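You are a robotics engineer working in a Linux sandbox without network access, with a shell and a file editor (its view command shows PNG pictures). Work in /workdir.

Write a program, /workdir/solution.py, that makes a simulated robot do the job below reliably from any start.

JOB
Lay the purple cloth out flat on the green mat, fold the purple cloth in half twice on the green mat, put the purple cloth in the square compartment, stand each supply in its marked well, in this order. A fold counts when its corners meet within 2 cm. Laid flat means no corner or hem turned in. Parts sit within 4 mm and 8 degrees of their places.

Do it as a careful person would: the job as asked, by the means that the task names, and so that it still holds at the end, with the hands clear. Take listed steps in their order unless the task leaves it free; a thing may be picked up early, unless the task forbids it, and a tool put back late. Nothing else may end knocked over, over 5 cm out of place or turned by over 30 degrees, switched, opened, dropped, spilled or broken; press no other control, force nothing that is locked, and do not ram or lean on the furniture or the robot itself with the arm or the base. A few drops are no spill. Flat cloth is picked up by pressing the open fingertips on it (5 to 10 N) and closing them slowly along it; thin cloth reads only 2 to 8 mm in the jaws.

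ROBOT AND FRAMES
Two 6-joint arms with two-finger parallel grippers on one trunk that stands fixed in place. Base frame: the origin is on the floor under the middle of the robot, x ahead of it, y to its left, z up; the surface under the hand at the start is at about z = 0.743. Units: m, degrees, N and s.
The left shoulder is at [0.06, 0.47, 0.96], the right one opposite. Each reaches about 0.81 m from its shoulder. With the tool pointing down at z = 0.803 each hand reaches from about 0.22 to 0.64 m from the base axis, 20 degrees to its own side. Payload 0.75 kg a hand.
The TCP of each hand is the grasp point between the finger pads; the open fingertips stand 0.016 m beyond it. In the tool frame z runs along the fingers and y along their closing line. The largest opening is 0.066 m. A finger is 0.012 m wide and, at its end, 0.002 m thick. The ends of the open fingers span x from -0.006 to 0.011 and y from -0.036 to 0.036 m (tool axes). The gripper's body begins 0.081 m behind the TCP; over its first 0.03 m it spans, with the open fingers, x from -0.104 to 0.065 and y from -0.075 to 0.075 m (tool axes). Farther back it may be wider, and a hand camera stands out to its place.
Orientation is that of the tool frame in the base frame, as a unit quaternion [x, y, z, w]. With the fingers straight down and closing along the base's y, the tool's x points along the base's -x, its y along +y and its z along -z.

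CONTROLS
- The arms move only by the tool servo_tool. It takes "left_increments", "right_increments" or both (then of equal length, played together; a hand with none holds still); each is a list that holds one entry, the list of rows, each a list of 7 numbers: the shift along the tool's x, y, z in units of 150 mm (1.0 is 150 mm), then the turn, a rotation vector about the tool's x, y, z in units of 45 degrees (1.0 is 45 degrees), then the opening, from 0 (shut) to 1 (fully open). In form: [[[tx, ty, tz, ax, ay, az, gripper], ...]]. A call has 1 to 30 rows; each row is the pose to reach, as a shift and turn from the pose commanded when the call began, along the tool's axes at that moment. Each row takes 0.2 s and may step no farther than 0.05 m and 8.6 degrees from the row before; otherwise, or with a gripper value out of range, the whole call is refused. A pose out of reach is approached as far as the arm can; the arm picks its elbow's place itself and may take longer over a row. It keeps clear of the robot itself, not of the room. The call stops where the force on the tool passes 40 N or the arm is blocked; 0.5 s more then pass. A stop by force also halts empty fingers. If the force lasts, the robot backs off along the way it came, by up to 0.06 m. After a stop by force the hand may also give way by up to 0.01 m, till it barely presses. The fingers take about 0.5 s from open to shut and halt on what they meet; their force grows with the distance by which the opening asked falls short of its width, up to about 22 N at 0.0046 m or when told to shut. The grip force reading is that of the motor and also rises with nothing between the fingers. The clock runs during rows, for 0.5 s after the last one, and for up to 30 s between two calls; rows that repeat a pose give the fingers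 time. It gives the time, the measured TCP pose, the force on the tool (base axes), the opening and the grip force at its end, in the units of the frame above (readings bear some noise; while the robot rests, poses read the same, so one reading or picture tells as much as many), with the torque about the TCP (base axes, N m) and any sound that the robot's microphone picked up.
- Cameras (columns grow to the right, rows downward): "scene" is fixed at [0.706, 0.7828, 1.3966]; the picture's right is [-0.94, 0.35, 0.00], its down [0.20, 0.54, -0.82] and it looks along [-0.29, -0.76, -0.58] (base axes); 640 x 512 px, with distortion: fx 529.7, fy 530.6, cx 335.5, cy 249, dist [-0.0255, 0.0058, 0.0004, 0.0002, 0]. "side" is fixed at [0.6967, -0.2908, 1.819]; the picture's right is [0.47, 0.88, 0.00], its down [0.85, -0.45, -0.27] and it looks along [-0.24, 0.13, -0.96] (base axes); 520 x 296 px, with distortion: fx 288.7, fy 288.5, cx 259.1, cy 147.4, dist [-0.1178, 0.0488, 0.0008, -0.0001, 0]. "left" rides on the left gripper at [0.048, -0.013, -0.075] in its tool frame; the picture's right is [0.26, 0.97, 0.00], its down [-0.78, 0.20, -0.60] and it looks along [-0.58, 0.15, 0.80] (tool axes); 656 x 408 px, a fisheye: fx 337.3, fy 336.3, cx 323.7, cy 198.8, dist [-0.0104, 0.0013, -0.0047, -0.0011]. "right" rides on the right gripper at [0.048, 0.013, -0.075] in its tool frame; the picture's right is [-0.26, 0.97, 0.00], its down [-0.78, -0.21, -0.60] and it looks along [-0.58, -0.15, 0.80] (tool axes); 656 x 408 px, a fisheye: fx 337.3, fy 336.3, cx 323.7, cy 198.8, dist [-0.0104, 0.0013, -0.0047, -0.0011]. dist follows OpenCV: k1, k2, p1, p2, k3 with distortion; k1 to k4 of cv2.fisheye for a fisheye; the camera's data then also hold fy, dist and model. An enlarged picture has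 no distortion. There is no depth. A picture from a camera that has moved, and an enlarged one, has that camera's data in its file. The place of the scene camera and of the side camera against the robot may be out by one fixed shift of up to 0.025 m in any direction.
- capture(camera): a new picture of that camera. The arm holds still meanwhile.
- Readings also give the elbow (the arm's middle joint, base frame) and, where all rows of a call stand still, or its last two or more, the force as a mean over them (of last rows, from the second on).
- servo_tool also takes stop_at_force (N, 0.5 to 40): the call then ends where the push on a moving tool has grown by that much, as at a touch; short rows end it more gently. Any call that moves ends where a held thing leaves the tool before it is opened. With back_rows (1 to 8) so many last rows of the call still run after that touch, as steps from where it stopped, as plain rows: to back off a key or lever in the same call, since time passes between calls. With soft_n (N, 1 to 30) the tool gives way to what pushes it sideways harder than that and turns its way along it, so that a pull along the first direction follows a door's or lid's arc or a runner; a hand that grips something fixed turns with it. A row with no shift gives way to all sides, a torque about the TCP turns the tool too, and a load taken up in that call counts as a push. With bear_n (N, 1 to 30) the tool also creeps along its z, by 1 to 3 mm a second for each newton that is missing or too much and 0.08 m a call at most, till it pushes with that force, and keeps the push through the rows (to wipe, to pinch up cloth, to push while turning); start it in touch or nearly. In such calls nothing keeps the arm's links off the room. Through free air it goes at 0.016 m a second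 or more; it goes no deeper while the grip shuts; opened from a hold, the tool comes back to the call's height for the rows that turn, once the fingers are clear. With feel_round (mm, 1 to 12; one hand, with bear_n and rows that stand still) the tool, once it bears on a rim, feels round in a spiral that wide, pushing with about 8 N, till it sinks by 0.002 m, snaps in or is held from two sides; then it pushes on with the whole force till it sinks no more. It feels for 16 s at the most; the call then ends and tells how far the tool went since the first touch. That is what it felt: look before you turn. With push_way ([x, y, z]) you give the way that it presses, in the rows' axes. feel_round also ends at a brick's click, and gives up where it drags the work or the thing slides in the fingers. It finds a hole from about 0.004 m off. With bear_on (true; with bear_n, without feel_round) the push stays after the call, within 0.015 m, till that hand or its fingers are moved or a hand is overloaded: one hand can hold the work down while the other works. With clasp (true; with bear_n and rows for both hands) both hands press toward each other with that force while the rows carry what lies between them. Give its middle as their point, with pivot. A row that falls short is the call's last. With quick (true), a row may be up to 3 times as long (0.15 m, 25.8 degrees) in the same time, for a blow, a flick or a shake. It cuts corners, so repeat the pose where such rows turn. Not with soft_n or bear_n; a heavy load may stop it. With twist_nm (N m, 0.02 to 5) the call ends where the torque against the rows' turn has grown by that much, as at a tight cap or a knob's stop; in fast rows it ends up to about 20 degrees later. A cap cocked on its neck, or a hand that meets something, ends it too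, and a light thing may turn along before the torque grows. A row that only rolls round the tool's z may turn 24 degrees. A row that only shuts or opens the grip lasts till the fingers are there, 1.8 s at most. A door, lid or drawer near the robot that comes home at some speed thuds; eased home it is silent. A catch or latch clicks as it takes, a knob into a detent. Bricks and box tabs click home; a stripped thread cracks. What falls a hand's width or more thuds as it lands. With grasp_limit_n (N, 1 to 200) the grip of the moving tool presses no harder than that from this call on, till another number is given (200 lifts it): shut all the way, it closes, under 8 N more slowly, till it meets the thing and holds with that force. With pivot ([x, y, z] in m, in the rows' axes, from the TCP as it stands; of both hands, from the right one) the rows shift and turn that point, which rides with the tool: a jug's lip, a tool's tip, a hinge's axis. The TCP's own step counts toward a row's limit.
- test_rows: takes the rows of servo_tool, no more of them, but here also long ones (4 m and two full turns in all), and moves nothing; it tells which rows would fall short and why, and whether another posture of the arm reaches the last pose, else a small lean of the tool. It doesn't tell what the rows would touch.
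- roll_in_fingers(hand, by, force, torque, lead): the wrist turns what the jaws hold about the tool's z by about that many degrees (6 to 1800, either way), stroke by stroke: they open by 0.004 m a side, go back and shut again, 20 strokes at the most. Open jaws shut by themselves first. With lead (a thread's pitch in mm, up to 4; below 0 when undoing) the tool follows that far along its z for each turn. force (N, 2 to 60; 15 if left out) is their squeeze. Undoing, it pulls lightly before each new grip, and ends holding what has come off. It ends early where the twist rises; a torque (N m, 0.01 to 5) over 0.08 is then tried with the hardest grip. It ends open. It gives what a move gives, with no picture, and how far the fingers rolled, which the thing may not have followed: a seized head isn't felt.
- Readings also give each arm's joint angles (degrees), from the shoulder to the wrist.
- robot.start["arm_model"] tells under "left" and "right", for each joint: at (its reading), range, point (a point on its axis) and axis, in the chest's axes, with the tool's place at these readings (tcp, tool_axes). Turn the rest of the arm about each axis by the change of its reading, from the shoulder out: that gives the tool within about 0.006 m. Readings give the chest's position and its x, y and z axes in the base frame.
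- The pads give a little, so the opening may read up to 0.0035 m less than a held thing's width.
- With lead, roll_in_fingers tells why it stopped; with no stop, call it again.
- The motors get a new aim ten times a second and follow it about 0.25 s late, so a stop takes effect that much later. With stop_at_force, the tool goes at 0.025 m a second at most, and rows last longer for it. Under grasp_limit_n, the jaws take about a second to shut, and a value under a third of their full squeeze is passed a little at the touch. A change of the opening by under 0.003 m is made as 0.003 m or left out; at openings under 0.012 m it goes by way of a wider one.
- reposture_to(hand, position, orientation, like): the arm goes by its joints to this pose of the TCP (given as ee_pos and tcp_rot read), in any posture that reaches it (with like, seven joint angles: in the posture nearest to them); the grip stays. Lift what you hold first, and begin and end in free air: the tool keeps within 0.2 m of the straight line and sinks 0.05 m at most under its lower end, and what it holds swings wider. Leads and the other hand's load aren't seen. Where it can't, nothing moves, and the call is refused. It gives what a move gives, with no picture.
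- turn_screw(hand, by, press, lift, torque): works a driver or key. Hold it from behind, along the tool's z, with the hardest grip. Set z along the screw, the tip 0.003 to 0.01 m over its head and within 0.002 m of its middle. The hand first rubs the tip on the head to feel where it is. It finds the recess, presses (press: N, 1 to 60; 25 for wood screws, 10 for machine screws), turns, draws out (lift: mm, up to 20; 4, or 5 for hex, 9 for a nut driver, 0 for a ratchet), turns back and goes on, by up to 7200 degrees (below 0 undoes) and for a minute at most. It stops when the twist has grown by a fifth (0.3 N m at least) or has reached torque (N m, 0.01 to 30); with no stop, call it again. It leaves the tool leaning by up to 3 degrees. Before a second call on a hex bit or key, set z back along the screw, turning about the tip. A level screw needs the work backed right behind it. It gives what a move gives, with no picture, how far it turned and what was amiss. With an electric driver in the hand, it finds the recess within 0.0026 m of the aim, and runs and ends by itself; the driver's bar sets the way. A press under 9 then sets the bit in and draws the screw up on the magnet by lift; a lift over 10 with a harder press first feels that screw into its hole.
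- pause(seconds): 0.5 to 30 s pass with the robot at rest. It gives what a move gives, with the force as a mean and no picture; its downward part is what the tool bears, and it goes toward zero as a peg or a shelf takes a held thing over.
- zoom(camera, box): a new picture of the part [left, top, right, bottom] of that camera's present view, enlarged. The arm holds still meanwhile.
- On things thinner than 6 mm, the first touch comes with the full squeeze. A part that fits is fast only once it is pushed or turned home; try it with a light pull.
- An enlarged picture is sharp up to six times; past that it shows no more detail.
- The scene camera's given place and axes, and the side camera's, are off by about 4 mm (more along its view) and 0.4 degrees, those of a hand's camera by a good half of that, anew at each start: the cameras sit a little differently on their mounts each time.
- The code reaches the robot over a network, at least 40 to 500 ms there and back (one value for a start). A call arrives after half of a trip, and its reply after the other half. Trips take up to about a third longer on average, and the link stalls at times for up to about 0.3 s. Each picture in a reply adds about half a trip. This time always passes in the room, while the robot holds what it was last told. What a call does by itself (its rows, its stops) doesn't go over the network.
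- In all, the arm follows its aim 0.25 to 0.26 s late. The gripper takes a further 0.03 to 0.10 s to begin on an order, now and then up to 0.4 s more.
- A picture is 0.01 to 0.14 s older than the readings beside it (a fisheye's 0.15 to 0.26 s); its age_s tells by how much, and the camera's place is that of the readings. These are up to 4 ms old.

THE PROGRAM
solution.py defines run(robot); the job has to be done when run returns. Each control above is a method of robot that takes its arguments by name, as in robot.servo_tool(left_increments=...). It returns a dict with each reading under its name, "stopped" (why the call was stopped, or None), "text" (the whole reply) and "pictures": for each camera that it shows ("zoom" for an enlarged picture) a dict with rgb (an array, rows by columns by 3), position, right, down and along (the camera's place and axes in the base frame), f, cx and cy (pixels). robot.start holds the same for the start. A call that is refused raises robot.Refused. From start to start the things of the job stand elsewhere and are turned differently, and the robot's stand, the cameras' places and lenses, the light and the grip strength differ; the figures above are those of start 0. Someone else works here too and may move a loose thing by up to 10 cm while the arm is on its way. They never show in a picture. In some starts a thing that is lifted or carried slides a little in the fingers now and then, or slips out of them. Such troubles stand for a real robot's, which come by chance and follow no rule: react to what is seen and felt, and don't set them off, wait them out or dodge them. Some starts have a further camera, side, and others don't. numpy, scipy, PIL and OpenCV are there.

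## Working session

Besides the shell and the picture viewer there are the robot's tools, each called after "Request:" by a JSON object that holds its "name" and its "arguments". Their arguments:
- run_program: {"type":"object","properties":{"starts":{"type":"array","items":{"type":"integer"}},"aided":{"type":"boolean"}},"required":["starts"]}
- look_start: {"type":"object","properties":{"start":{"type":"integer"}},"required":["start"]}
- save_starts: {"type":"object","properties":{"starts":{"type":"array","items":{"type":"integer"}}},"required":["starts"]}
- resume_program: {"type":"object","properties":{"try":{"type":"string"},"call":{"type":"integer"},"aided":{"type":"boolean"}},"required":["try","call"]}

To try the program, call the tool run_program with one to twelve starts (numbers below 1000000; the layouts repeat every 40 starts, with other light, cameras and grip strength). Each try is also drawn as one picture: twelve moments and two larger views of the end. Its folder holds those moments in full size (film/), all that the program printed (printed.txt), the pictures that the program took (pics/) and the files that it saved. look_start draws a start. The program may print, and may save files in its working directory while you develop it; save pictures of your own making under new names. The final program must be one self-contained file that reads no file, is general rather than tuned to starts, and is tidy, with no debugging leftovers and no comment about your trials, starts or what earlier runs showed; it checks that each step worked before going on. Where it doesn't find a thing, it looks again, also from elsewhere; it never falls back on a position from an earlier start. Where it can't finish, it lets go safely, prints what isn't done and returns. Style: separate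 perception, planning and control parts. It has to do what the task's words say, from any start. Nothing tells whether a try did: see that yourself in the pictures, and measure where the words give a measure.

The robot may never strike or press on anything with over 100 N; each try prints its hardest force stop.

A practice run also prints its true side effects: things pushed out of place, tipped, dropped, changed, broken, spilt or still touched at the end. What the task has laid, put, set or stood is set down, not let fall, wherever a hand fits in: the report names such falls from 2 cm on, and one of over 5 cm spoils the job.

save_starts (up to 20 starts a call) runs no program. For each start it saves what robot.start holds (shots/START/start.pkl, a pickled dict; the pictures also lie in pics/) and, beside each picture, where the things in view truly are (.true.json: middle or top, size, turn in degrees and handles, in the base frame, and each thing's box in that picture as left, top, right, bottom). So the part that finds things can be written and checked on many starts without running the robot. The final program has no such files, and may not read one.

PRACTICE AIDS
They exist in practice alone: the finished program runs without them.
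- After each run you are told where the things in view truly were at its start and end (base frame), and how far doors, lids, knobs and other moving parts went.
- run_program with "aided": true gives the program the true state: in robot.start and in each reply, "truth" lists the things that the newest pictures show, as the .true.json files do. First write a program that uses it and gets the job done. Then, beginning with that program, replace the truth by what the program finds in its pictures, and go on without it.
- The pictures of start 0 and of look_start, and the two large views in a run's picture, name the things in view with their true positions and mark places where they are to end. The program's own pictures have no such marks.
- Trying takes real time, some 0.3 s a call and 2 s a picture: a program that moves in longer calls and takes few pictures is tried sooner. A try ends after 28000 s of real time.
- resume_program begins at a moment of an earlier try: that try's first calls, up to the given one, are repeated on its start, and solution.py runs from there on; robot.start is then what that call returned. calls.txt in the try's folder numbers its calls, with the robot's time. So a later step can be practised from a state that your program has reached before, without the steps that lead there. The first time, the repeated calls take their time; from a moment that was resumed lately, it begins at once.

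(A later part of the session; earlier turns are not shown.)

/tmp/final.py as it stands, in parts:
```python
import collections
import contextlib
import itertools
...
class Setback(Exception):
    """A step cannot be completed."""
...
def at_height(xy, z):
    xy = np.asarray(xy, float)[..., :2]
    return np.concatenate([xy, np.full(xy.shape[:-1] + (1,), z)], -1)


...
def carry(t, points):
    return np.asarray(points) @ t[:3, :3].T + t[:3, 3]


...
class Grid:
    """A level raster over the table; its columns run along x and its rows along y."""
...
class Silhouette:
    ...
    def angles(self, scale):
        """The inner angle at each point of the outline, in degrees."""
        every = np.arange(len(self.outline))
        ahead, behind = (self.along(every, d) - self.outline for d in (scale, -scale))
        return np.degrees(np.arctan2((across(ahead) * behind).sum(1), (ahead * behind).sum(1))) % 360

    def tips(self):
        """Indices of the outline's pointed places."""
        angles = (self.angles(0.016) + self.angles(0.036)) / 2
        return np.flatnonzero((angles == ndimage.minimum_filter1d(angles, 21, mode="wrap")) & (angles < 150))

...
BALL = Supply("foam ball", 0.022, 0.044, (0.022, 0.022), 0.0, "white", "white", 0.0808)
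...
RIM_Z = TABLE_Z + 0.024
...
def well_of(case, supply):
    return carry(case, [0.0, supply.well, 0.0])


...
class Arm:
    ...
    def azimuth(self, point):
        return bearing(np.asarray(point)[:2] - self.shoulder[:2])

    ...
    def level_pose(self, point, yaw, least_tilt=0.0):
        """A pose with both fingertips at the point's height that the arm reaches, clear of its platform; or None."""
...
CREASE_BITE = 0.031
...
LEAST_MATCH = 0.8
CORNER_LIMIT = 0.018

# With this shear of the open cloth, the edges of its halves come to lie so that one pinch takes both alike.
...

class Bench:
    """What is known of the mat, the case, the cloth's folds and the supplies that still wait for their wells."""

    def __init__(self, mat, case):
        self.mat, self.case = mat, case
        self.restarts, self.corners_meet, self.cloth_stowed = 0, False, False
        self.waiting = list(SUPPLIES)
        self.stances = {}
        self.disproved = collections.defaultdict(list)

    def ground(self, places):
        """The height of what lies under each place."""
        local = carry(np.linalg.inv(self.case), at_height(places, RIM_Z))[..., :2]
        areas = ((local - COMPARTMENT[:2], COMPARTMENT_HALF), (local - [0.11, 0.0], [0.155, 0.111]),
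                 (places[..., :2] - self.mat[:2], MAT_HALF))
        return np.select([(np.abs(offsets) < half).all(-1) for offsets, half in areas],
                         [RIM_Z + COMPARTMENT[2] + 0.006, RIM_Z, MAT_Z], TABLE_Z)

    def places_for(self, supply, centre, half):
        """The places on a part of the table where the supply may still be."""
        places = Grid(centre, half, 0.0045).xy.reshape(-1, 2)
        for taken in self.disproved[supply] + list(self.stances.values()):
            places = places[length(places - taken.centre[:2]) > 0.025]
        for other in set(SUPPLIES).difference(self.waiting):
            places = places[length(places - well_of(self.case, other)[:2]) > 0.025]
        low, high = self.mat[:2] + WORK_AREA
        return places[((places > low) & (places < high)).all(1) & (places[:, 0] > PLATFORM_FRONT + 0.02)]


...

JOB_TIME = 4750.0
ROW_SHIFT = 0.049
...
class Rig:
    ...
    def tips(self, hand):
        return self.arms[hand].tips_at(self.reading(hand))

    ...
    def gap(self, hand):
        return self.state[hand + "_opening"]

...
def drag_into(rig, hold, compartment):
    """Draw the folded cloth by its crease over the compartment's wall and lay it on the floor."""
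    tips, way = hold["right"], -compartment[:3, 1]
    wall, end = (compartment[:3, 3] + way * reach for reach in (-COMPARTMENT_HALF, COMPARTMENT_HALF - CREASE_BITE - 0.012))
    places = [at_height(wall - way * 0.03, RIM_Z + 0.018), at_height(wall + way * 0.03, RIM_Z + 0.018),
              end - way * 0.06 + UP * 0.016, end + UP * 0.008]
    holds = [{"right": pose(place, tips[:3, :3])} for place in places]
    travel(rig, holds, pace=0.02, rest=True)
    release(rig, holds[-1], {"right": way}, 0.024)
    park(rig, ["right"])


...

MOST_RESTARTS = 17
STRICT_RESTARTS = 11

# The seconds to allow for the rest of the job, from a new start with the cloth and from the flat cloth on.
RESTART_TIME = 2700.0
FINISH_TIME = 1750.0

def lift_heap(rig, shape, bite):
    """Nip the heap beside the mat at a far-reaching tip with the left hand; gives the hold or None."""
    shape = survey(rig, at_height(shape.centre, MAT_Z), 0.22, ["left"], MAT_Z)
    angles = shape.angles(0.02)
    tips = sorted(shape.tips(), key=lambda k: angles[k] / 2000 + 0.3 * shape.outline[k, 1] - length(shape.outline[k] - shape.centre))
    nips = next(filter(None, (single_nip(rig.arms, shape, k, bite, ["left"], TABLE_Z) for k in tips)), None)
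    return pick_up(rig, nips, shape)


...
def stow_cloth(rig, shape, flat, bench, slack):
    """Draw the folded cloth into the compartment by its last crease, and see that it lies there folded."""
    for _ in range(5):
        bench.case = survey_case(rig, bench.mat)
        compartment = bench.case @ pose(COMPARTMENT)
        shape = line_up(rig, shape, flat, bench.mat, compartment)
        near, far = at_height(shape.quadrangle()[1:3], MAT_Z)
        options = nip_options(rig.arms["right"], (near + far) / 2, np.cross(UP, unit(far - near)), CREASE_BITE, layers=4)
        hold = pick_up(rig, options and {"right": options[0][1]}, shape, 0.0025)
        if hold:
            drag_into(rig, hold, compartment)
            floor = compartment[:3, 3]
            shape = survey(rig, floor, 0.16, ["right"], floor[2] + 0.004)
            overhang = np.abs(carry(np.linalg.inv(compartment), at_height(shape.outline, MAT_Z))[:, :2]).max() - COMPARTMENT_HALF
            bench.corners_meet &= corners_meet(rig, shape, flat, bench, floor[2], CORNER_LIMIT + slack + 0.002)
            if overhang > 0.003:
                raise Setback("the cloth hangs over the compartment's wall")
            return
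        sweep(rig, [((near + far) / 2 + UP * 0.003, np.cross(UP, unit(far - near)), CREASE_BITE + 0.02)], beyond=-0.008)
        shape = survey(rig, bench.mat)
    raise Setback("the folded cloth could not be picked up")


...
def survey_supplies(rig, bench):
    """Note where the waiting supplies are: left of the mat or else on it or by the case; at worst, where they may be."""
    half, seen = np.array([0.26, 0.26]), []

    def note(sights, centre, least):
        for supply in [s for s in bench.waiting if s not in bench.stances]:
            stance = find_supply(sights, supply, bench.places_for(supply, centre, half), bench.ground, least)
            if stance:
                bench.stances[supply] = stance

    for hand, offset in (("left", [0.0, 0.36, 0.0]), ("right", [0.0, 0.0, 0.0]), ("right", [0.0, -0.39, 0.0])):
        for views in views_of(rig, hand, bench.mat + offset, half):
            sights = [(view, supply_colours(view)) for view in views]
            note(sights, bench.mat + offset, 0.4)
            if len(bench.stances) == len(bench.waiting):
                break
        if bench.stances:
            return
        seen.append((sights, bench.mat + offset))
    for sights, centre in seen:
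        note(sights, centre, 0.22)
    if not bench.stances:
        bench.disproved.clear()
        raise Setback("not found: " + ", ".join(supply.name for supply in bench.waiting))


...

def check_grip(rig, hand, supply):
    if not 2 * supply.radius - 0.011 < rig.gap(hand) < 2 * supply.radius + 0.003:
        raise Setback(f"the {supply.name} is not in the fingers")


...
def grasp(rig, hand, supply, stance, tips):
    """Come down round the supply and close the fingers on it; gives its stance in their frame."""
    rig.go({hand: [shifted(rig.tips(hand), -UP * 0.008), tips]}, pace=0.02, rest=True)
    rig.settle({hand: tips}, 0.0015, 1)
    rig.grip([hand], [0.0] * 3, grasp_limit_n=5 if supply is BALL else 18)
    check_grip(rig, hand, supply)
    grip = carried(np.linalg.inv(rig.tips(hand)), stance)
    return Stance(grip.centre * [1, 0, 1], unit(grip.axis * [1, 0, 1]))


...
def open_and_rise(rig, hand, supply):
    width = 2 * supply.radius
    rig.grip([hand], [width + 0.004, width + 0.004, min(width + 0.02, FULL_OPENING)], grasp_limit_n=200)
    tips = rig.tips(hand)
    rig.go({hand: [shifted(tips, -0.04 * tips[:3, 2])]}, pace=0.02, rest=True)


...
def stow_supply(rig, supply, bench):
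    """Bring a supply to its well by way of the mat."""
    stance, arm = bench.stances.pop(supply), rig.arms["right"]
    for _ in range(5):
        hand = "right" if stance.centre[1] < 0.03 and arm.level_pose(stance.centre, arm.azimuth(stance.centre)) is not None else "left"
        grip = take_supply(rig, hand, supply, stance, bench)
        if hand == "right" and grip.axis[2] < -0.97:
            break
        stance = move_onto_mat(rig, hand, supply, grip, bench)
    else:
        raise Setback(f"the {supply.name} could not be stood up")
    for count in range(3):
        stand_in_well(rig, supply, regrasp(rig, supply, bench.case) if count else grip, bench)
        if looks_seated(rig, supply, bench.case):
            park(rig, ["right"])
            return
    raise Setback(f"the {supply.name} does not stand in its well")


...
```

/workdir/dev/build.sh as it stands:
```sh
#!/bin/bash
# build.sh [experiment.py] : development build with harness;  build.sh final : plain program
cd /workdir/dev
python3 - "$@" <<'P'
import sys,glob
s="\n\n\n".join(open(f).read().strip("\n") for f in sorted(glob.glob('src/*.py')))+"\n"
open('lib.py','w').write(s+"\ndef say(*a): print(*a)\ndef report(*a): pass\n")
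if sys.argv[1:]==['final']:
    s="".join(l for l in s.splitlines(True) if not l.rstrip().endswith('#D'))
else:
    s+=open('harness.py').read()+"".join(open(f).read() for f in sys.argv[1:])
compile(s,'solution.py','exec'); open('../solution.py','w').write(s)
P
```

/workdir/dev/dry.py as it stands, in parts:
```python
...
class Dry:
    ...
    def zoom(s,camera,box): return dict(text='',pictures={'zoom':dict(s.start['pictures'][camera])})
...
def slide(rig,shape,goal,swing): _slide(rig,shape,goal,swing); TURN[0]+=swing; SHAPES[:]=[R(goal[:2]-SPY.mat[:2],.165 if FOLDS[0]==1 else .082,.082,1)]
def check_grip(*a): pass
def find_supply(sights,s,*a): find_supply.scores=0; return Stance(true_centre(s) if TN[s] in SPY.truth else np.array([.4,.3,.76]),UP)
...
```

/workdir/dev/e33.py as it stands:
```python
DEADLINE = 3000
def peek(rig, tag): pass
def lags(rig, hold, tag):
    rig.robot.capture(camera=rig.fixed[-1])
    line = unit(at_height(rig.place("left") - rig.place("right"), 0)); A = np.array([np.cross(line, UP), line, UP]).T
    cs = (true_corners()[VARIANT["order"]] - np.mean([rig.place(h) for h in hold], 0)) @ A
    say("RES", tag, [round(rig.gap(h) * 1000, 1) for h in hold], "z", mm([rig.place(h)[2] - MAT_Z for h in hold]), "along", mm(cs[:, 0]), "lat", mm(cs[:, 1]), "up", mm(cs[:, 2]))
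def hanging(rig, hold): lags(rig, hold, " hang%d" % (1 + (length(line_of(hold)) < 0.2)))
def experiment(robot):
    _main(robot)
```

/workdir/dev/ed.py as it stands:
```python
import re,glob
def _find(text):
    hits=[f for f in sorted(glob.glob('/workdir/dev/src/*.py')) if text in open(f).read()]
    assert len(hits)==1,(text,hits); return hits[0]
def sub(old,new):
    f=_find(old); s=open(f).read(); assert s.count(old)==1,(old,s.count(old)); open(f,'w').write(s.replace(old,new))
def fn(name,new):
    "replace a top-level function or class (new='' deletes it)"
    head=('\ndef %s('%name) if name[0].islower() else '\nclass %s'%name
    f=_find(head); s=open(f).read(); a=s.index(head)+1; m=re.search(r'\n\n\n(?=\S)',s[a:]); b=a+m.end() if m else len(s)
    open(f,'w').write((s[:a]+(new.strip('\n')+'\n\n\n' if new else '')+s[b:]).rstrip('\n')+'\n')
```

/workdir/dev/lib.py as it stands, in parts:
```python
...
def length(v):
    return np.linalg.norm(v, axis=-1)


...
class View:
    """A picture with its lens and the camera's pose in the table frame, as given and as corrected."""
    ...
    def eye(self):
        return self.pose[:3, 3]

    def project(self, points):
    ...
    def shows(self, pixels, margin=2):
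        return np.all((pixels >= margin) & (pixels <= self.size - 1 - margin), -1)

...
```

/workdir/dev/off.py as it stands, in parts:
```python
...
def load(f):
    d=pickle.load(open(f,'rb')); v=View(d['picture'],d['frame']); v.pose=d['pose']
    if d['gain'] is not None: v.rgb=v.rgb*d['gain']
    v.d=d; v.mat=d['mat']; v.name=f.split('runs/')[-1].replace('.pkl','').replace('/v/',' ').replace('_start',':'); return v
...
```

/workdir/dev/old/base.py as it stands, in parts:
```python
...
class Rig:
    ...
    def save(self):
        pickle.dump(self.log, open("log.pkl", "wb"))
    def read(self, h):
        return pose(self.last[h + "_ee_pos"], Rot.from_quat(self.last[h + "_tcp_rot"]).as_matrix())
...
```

View /workdir/pics/m20.png

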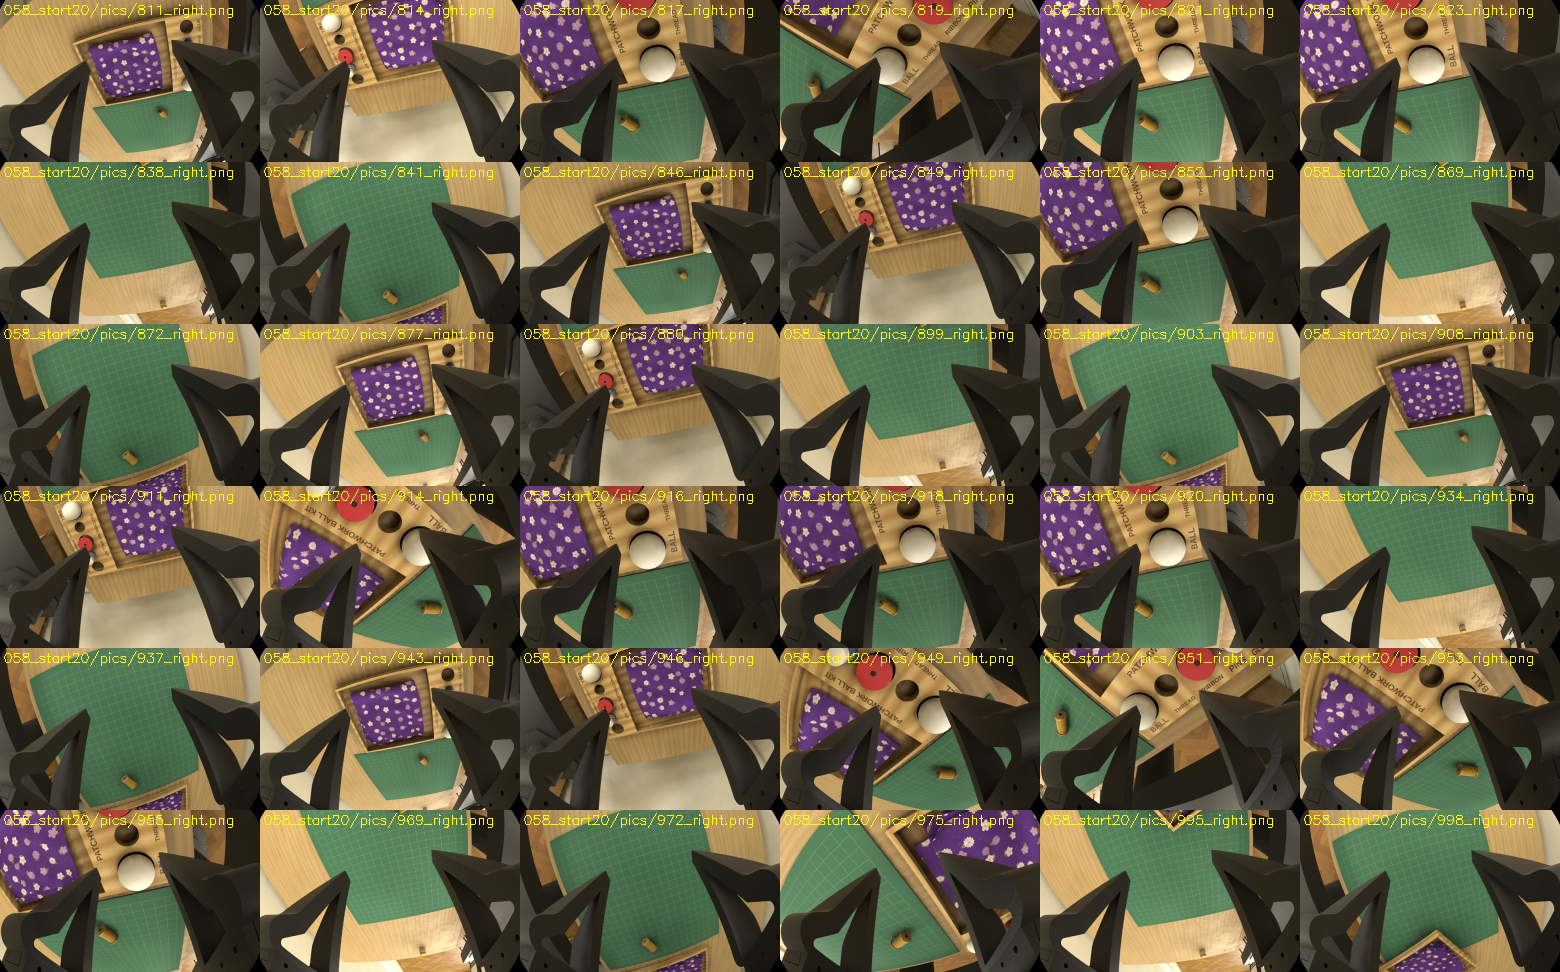

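```bash
cd /workdir/dev; ./build.sh final; cat > /tmp/z.py <<'E'
exec(open('lib.py').read())
import glob,json
from PIL import Image
print(open(glob.glob('../runs/058_start25/pics/024_zoom.json')[0]).read()[:500])
C={23:[0.526,-0.304],25:[0.48,-0.32],26:[0.524,-0.295],28:[0.576,-0.302],29:[0.578,-0.297],30:[0.53,-0.306]}
rows=[]
for s,c in C.items():
    got={}
    for f in sorted(glob.glob(f'../runs/058_start{s}/pics/*zoom.json')):
        j=json.load(open(f)); j['rgb']=np.array(Image.open(f[:-4]+'png').convert('RGB'))
        v=View(j,np.eye(4)); v.pose=v.nominal
        p=v.project(np.array([[c[0]-0.07,c[1]-0.09,0.75]]))
        if not v.shows(p)[0]: continue
        x,y=p[0].astype(int); q=np.median(j['rgb'][max(y-15,0):y+15,max(x-15,0):x+15].reshape(-1,3),0)
        cam=v.eye[2]>1.6
        if q[2]>q[1]*1.15 and cam not in got:
            p=v.project(np.array([[*c,0.752]]))[0]; r=0.07*v.focal[0]/length(v.eye-[*c,0.75])
            got[cam]=np.array(Image.fromarray(j['rgb']).crop((p[0]-r,p[1]-r,p[0]+r,p[1]+r)).resize((260,260),Image.BICUBIC)); print(s,f[-13:],end='; ')
        if len(got)==2: break
    rows.append(np.vstack([got.get(k,np.zeros((260,260,3),np.uint8)) for k in (False,True)]))
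Image.fromarray(np.hstack(rows)).save('../pics/m.png')
E
timeout 50 python3 - < /tmp/z.py; grep -nE "^(POT|BOBBIN|BALL|SUPPLIES|TUBE|ROLL)" -A1 src/35*.py | cut -c1-150; grep -n "def find_supply" -A32 src/35*.py | cut -c1-150
```

```text
{"position": [0.6697, 0.7743, 1.4675], "right": [-0.8849, 0.4657, 0.0], "down": [0.2927, 0.5561, -0.7779], "along": [-0.3623, -0.6884, -0.6284], "f": 1441.6, "cx": 516.4, "cy": 435.3, "age_s": 0.115}
23 535_zoom.json; 25 376_zoom.json; 25 377_zoom.json; 26 372_zoom.json; 28 238_zoom.json; 28 239_zoom.json; 29 294_zoom.json; 29 295_zoom.json; 30 355_zoom.json; 8:BALL = Supply("foam ball", 0.022, 0.044, (0.022, 0.022), 0.0, "white", "white", 0.0808)
9:SUPPLIES = (Supply("glue pot", 0.016, 0.042, (0.0152, 0.0159), 0.013, "yellow", "white", -0.0823),
10-            Supply("pin tube", 0.010, 0.048, (0.0098, 0.0098), 0.010, "white", "blue", -0.0433),
118:def find_supply(sights, supply, places, ground, least=0.4):
119-    """The stance, standing or lying near one of the places, that the views bear out; or None."""
120-    if not len(places):
121-        return None
122-    places = places[np.argsort(-likeness(sights, supply, resting(supply, places, [UP], ground)))[:120]]
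123-    found = []
124-    for axes in ([UP], heading(np.arange(0, 360, 15)))[:1 if supply is BALL else 2]:
125-        coarse = resting(supply, places, axes, ground)
126-        best = likeness(sights, supply, coarse).argmax()
127-        turned = turn(np.outer(np.radians([0, 6, -6, 12, -12]), UP)) @ coarse.axis[best]
128-        fine = resting(supply, Grid(coarse.centre[best], 0.008, 0.001).xy.reshape(-1, 2), turned, ground)
129-        scores = likeness(sights, supply, fine)
130-        top = scores > scores.max() - 0.02
131-        found.append((scores.max() - 0.06 * bool(found), Stance(fine.centre[top].mean(0), unit(fine.axis[top].mean(0)))))
132-    score, stance = max(found, key=lambda entry: entry[0])
133-    find_supply.scores = [round(float(s), 2) for s, _ in found]  #D
134-    return stance if score > least else None
135-
136-
137-def fit_supply(view, supply, stance, prior, reaches=(0.004, 0.002, 0.001), lowest=0.0):
138-    """The stance refined on the supply's outline above `lowest`, and the share of that outline that fits."""
139-    twist, level = np.zeros(6), np.log(view.rgb + 25)
140-    for reach in reaches:
141-        move = nudge(twist, stance.centre)
142-        figure = Figure(supply, carried(move, stance), view.eye)
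143-        points = figure.outline(60)
144-        pixels = view.project(points)
145-        runs = np.roll(pixels, -1, 0) - np.roll(pixels, 1, 0)
146-        normals, points = across(unit(runs)), carry(np.linalg.inv(move), points)
147-        edges, contrast = snap(level, pixels, normals, max(reach / view.pixel_size(stance.centre), 2.0))
148-        on_end = np.abs((points - stance.centre) @ stance.axis) > figure.half - 0.001
149-        extent = length(runs) / 8 * on_end * (points[:, 2] > lowest) * view.shows(edges, 4)
150-        weights = np.sqrt(extent) * (contrast > 0.03)
```

View /workdir/pics/m.png

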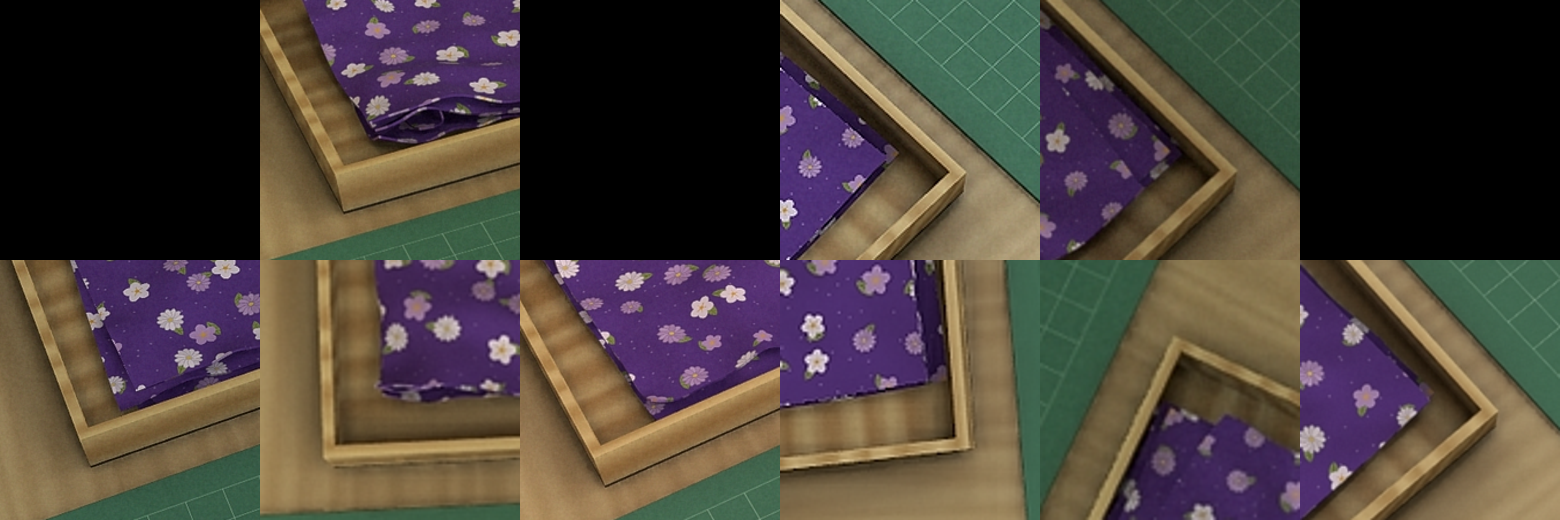

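```bash
cd /workdir/dev; sed -n 5,16p src/35*.py; grep -n "def well_of" -A4 src/*.py; cat > /tmp/x.py <<'E'
exec(open('ed.py').read())
sub("JOB_TIME = 4750.0","JOB_TIME = 25000.0")
sub("MOST_RESTARTS = 17\nSTRICT_RESTARTS = 11","MOST_RESTARTS = 20\nSTRICT_RESTARTS = 13")
sub("RESTART_TIME = 2700.0\nFINISH_TIME = 1750.0","RESTART_TIME = 4500.0\nFINISH_TIME = 1750.0")
sub("CORNER_LIMIT = 0.018\n","\n# Corners may lie so far apart as seen from above; the rest of their 2 cm is left for the layers' heights.\nCORNER_LIMIT = 0.0155\n")
sub("floor[2], CORNER_LIMIT + slack + 0.002)","floor[2], CORNER_LIMIT + slack)")
fn("check_grip",'''
def grips(rig, hand, supply):
    """Whether the fingers stand as far apart as the supply is wide."""
    return 2 * supply.radius - 0.011 < rig.gap(hand) < 2 * supply.radius + 0.003


def check_grip(rig, hand, supply):
    if not grips(rig, hand, supply):
        raise Setback(f"the {supply.name} is not in the fingers")
''')
sub('''grasp_limit_n=5 if supply is BALL else 18)
    check_grip(rig, hand, supply)
''','''grasp_limit_n=5 if supply is BALL else 18)
    if not grips(rig, hand, supply):
        open_and_rise(rig, hand, supply)
        raise Setback(f"the fingers did not close on the {supply.name}")
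''')
sub('''    for sights, centre in seen:
        note(sights, centre, 0.22)''','''    for sights, centre in sorted(seen, key=lambda part: length(part[1] - bench.mat)):
        note(sights, centre, 0.22)''')
sub('''        """The places on a part of the table where the supply may still be."""
        places = Grid(centre, half, 0.0045).xy.reshape(-1, 2)
''','''        """The places on a part of the table where the supply may still be, and can be told from the wooden case."""
        places = Grid(centre, half, 0.0045).xy.reshape(-1, 2)
        if supply.name == "thread bobbin":
            local = carry(np.linalg.inv(self.case), at_height(places, RIM_Z))[:, :2]
            beside_case = (np.abs(local - CASE_MIDDLE) > CASE_HALF + supply.radius).any(1)
            places = places[beside_case | (length(places - well_of(self.case, supply)[:2]) < 0.012)]
''')
sub("(local - [0.11, 0.0], [0.155, 0.111]),","(local - CASE_MIDDLE, CASE_HALF),")
sub("\n\nclass Bench:","CASE_MIDDLE = np.array([0.11, 0.0])\nCASE_HALF = np.array([0.155, 0.111])\n\n\nclass Bench:")
sub('''        hand = "right" if stance.centre[1] < 0.03 and arm.level_pose(stance.centre, arm.azimuth(stance.centre)) is not None else "left"
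''','''        in_reach = stance.centre[1] < 0.03 and arm.level_pose(stance.centre, arm.azimuth(stance.centre)) is not None
        hand = "right" if in_reach else "left"
''')
sub('''    tips = sorted(shape.tips(), key=lambda k: angles[k]''','''    tips = sorted(shape.tips(),
                  key=lambda k: angles[k]''')
sub("import collections\n",'''"""Lay the purple cloth flat, fold it twice, put it in its compartment, and stand each supply in its well."""

import collections
''')
E
python3 - < /tmp/x.py; sed -n 1,14p src/55*.py; ./build.sh final; cp ../solution.py /tmp/final.py; (cat /tmp/final.py harness.py common.py e33.py; printf '\n_lm=locate_mat\ndef locate_mat(rig):\n    SPY.mat=_lm(rig); return SPY.mat\n') > ../solution.py; sed -i 's/^DEADLINE = 3000/DEADLINE = 30/' ../solution.py; (timeout 50 python3 dry.py 4 1 & timeout 50 python3 dry.py 1 1; wait); ./build.sh final; cmp ../solution.py /tmp/final.py && echo FINAL; python3 lint.py | head -5
```

```text
# A supply is a cylinder or the ball. `ends` are the radii of its top and foot, `cap` is the height of the part that
# has the top's colour, and `well` the place of its marked well along the case's row of wells.
Supply = collections.namedtuple("Supply", "name radius height ends cap top side well")
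BALL = Supply("foam ball", 0.022, 0.044, (0.022, 0.022), 0.0, "white", "white", 0.0808)
SUPPLIES = (Supply("glue pot", 0.016, 0.042, (0.0152, 0.0159), 0.013, "yellow", "white", -0.0823),
            Supply("pin tube", 0.010, 0.048, (0.0098, 0.0098), 0.010, "white", "blue", -0.0433),
            Supply("ribbon roll", 0.019, 0.030, (0.0185, 0.0187), 0.002, "red", "red", -0.0043),
            Supply("thread bobbin", 0.0125, 0.040, (0.0121, 0.0124), 0.004, "wood", "gold", 0.0369), BALL)

# Where a supply is: its middle, and the unit vector from its foot to its top.
Stance = collections.namedtuple("Stance", "centre axis")

src/35_supply_view.py:176:def well_of(case, supply):
src/35_supply_view.py-177-    return carry(case, [0.0, supply.well, 0.0])
src/35_supply_view.py-178-
src/35_supply_view.py-179-
src/35_supply_view.py-180-def seat_of(case, supply):
# ======================================================================================
# Planning: grasps on the supplies and their ways
# ======================================================================================

RIGHTING_TILT = 48.0
ENTRY_LEAN = 18.0
WORK_AREA = np.array([[-MAT_HALF[0] - MAT_MARGIN, -0.6], [0.3, 0.57]])
CASE_MIDDLE = np.array([0.11, 0.0])
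CASE_HALF = np.array([0.155, 0.111])


class Bench:
    """What is known of the mat, the case, the cloth's folds and the supplies that still wait for their wells."""

[#366 486s r9] END
The cloth lies flat on the mat.
The corners lie about 9 mm apart.
The cloth is folded twice.
The corners lie about 8 mm apart.
The cloth lies in its compartment.
Setback: the fingers did not close on the glue pot.
Setback: the fingers did not close on the glue pot.
Setback: the fingers did not close on the glue pot.
Setback: the fingers did not close on the glue pot.
Setback: the fingers did not close on the glue pot.
Setback: the fingers did not close on the glue pot.
Setback: the fingers did not close on the glue pot.
Setback: the fingers did not close on the glue pot.
Setback: the fingers did not close on the glue pot.
Setback: the fingers did not close on the glue pot.
Setback: the fingers did not close on the glue pot.
Setback: the fingers did not close on the glue pot.
Setback: the fingers did not close on the glue pot.
Setback: the fingers did not close on the glue pot.
Setback: the fingers did not close on the glue pot.
Setback: the fingers did not close on the glue pot.
Not done: standing the glue pot in its well; standing the pin tube in its well; standing the ribbon roll in its well; standing the thread bobbin in its well; standing the foam ball in its well.
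[#392 526s r9] END
The cloth lies flat on the mat.
The corners lie about 9 mm apart.
The cloth is folded twice.
The corners lie about 9 mm apart.
The cloth lies in its compartment.
Setback: the fingers did not close on the thread bobbin.
Setback: the fingers did not close on the thread bobbin.
Setback: the fingers did not close on the thread bobbin.
Setback: the fingers did not close on the thread bobbin.
Setback: the fingers did not close on the thread bobbin.
Setback: the fingers did not close on the thread bobbin.
Setback: the fingers did not close on the thread bobbin.
Setback: the fingers did not close on the thread bobbin.
Setback: the fingers did not close on the thread bobbin.
Setback: the fingers did not close on the thread bobbin.
Setback: the fingers did not close on the thread bobbin.
Setback: the fingers did not close on the thread bobbin.
Setback: the fingers did not close on the thread bobbin.
Setback: the fingers did not close on the thread bobbin.
Setback: the fingers did not close on the thread bobbin.
Setback: the fingers did not close on the thread bobbin.
Not done: standing the glue pot in its well; standing the pin tube in its well; standing the ribbon roll in its well; standing the thread bobbin in its well; standing the foam ball in its well.
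FINAL
unused top set()
unused methods []
unused attrs set()
UNDEFINED top width
654 126 found.append((colour, self.points(2.4 * spiral, self.radius * np.sqrt((spiral + 2) / 15), end * self.half), size))
```

View /workdir/runs/058_start28/film.png

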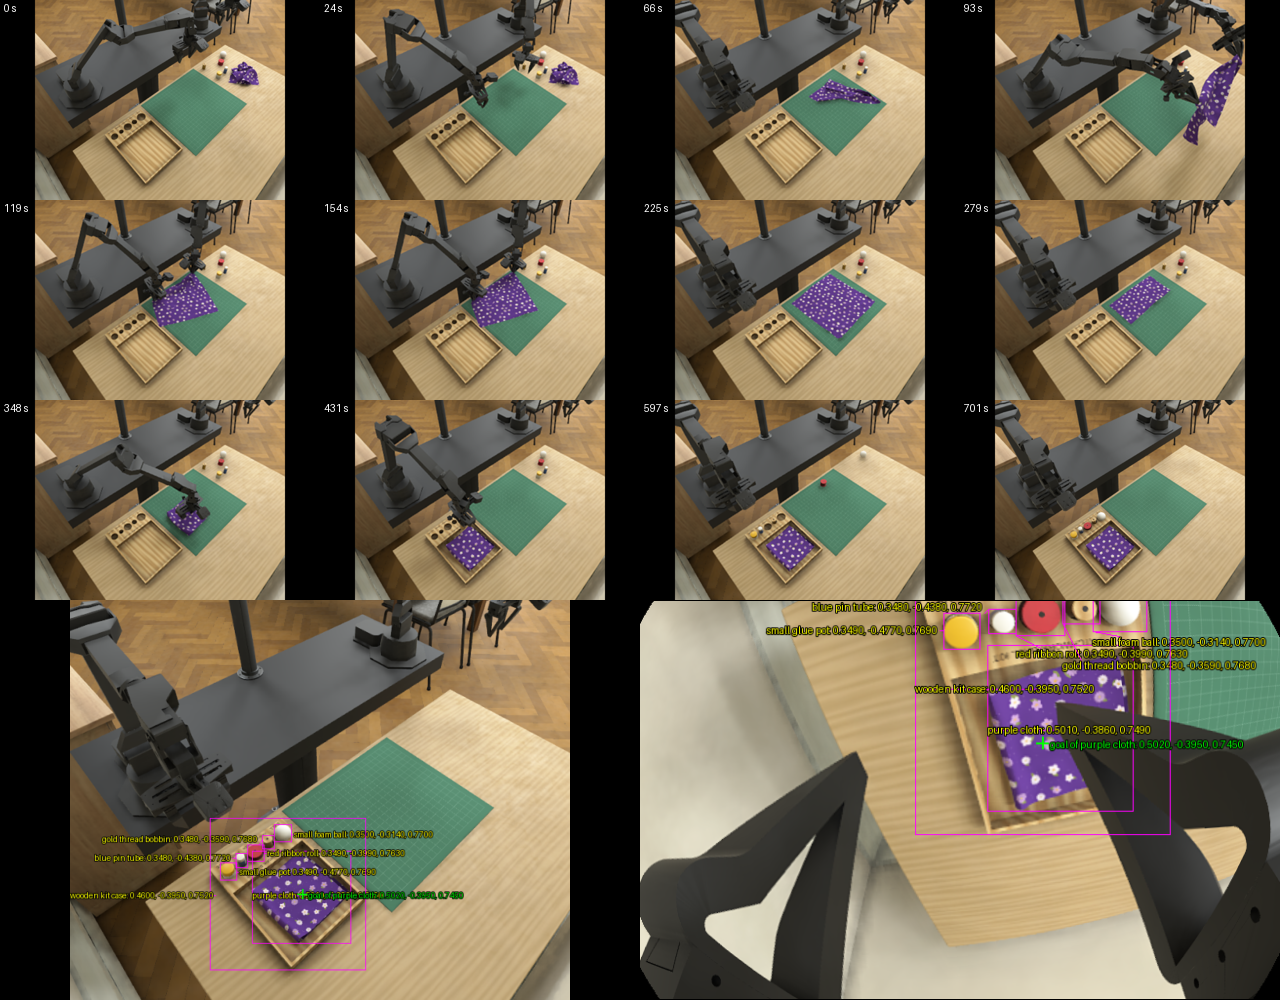

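View /workdir/runs/058_start30/film.png

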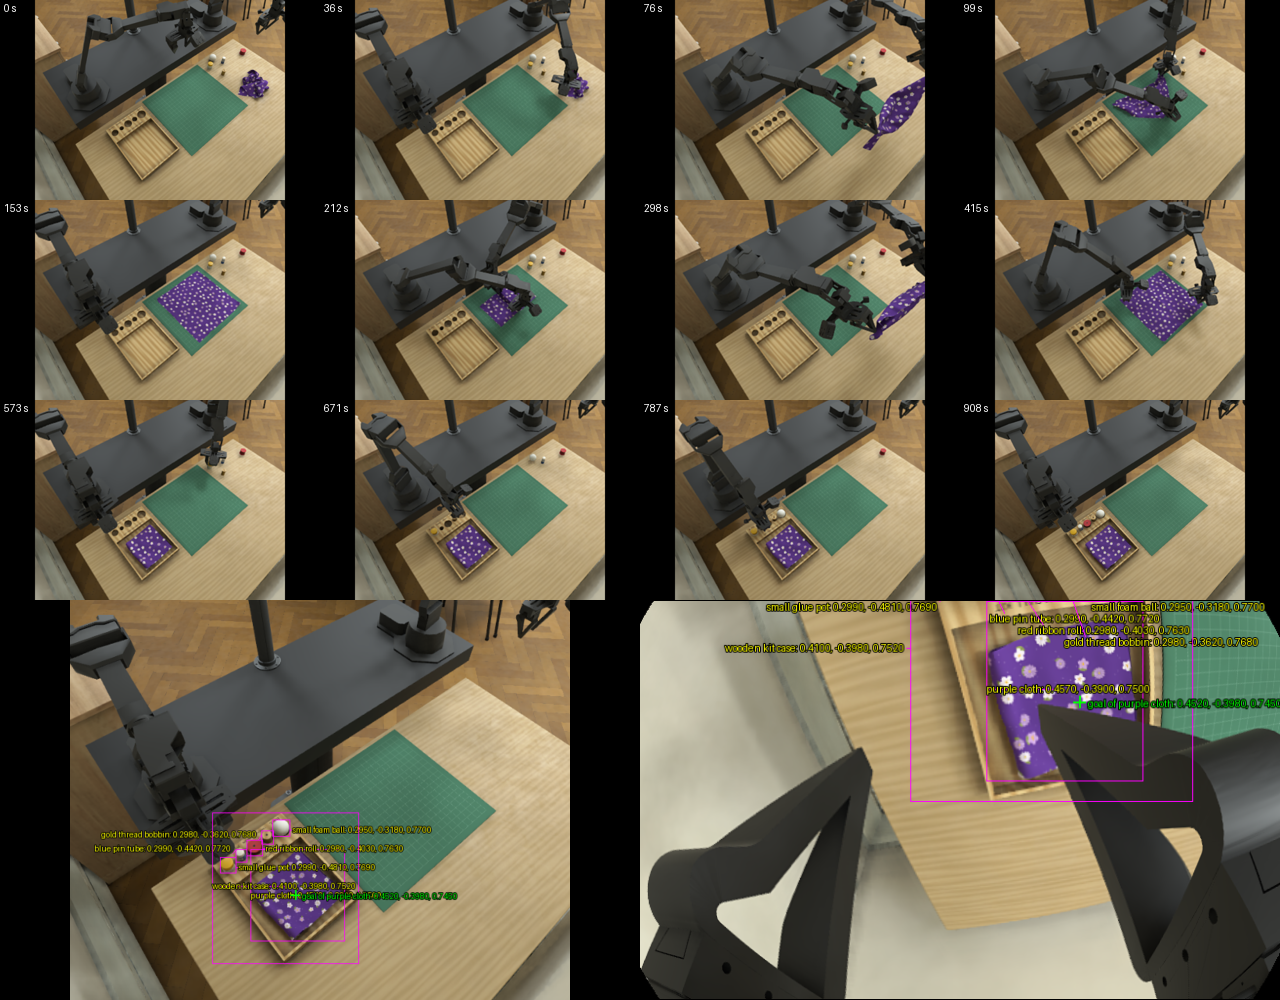

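```bash
cd /workdir/dev; sed -i 's/^def check_grip(\*a): pass/def grips(*a): return True/' dry.py; cat > /tmp/x.py <<'E'
exec(open('ed.py').read())
sub("COMPARTMENT_HALF - CREASE_BITE - 0.012","COMPARTMENT_HALF - CREASE_BITE - 0.007")
sub('if supply.name == "thread bobbin":','if supply.top == "wood":')
E
python3 - < /tmp/x.py; ./build.sh final; cp ../solution.py /tmp/final.py; (cat /tmp/final.py harness.py common.py e33.py; printf '\n_lm=locate_mat\ndef locate_mat(rig):\n    SPY.mat=_lm(rig); return SPY.mat\n') > ../solution.py; sed -i 's/^DEADLINE = 3000/DEADLINE = 30/' ../solution.py; (timeout 50 python3 dry.py 4 1 & timeout 50 python3 dry.py 1 1; wait); ./build.sh final; cmp ../solution.py /tmp/final.py && echo FINAL; python3 lint.py | head -3; diff old/final058.py ../solution.py; grep -nE "SPY|#D|open\(|truth|pickle" ../solution.py | grep -v is_open; cd /workdir; python3 -c "
g={}; exec(compile(open('solution.py').read(),'s','exec'),g); print(g['run'])"
```

```text
[#398 561s r9] END
The cloth lies flat on the mat.
The corners lie about 9 mm apart.
The cloth is folded twice.
The corners lie about 8 mm apart.
The cloth lies in its compartment.
The folded cloth and all supplies are in their places.
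[#440 617s r9] END
The cloth lies flat on the mat.
The corners lie about 9 mm apart.
The cloth is folded twice.
The corners lie about 9 mm apart.
The cloth lies in its compartment.
The folded cloth and all supplies are in their places.
FINAL
unused top set()
unused methods []
unused attrs set()
0a1,2
> """Lay the purple cloth flat, fold it twice, put it in its compartment, and stand each supply in its well."""
> 
987c989,991
< CORNER_LIMIT = 0.018
---
> 
> # Corners may lie so far apart as seen from above; the rest of their 2 cm is left for the layers' heights.
> CORNER_LIMIT = 0.0155
1336a1341,1342
> CASE_MIDDLE = np.array([0.11, 0.0])
> CASE_HALF = np.array([0.155, 0.111])
1352c1358
<         areas = ((local - COMPARTMENT[:2], COMPARTMENT_HALF), (local - [0.11, 0.0], [0.155, 0.111]),
---
>         areas = ((local - COMPARTMENT[:2], COMPARTMENT_HALF), (local - CASE_MIDDLE, CASE_HALF),
1358c1364
<         """The places on a part of the table where the supply may still be."""
---
>         """The places on a part of the table where the supply may still be, and can be told from the wooden case."""
1359a1366,1369
>         if supply.top == "wood":
>             local = carry(np.linalg.inv(self.case), at_height(places, RIM_Z))[:, :2]
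>             beside_case = (np.abs(local - CASE_MIDDLE) > CASE_HALF + supply.radius).any(1)
>             places = places[beside_case | (length(places - well_of(self.case, supply)[:2]) < 0.012)]
1443c1453
< JOB_TIME = 4750.0
---
> JOB_TIME = 25000.0
2067c2077
<     wall, end = (compartment[:3, 3] + way * reach for reach in (-COMPARTMENT_HALF, COMPARTMENT_HALF - CREASE_BITE - 0.012))
---
>     wall, end = (compartment[:3, 3] + way * reach for reach in (-COMPARTMENT_HALF, COMPARTMENT_HALF - CREASE_BITE - 0.007))
2080,2081c2090,2091
< MOST_RESTARTS = 17
< STRICT_RESTARTS = 11
---
> MOST_RESTARTS = 20
> STRICT_RESTARTS = 13
2084c2094
< RESTART_TIME = 2700.0
---
> RESTART_TIME = 4500.0
2092c2102,2103
<     tips = sorted(shape.tips(), key=lambda k: angles[k] / 2000 + 0.3 * shape.outline[k, 1] - length(shape.outline[k] - shape.centre))
---
>     tips = sorted(shape.tips(),
>                   key=lambda k: angles[k] / 2000 + 0.3 * shape.outline[k, 1] - length(shape.outline[k] - shape.centre))
2284c2295
<             bench.corners_meet &= corners_meet(rig, shape, flat, bench, floor[2], CORNER_LIMIT + slack + 0.002)
---
>             bench.corners_meet &= corners_meet(rig, shape, flat, bench, floor[2], CORNER_LIMIT + slack)
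2363c2374
<     for sights, centre in seen:
---
>     for sights, centre in sorted(seen, key=lambda part: length(part[1] - bench.mat)):
2382a2394,2398
> def grips(rig, hand, supply):
>     """Whether the fingers stand as far apart as the supply is wide."""
>     return 2 * supply.radius - 0.011 < rig.gap(hand) < 2 * supply.radius + 0.003
> 
> 
2384c2400
<     if not 2 * supply.radius - 0.011 < rig.gap(hand) < 2 * supply.radius + 0.003:
---
>     if not grips(rig, hand, supply):
2407c2423,2425
<     check_grip(rig, hand, supply)
---
>     if not grips(rig, hand, supply):
>         open_and_rise(rig, hand, supply)
>         raise Setback(f"the fingers did not close on the {supply.name}")
2547c2565,2566
<         hand = "right" if stance.centre[1] < 0.03 and arm.level_pose(stance.centre, arm.azimuth(stance.centre)) is not None else "left"
---
>         in_reach = stance.centre[1] < 0.03 and arm.level_pose(stance.centre, arm.azimuth(stance.centre)) is not None
>         hand = "right" if in_reach else "left"
<function run at 0x7f4c95414220>
```

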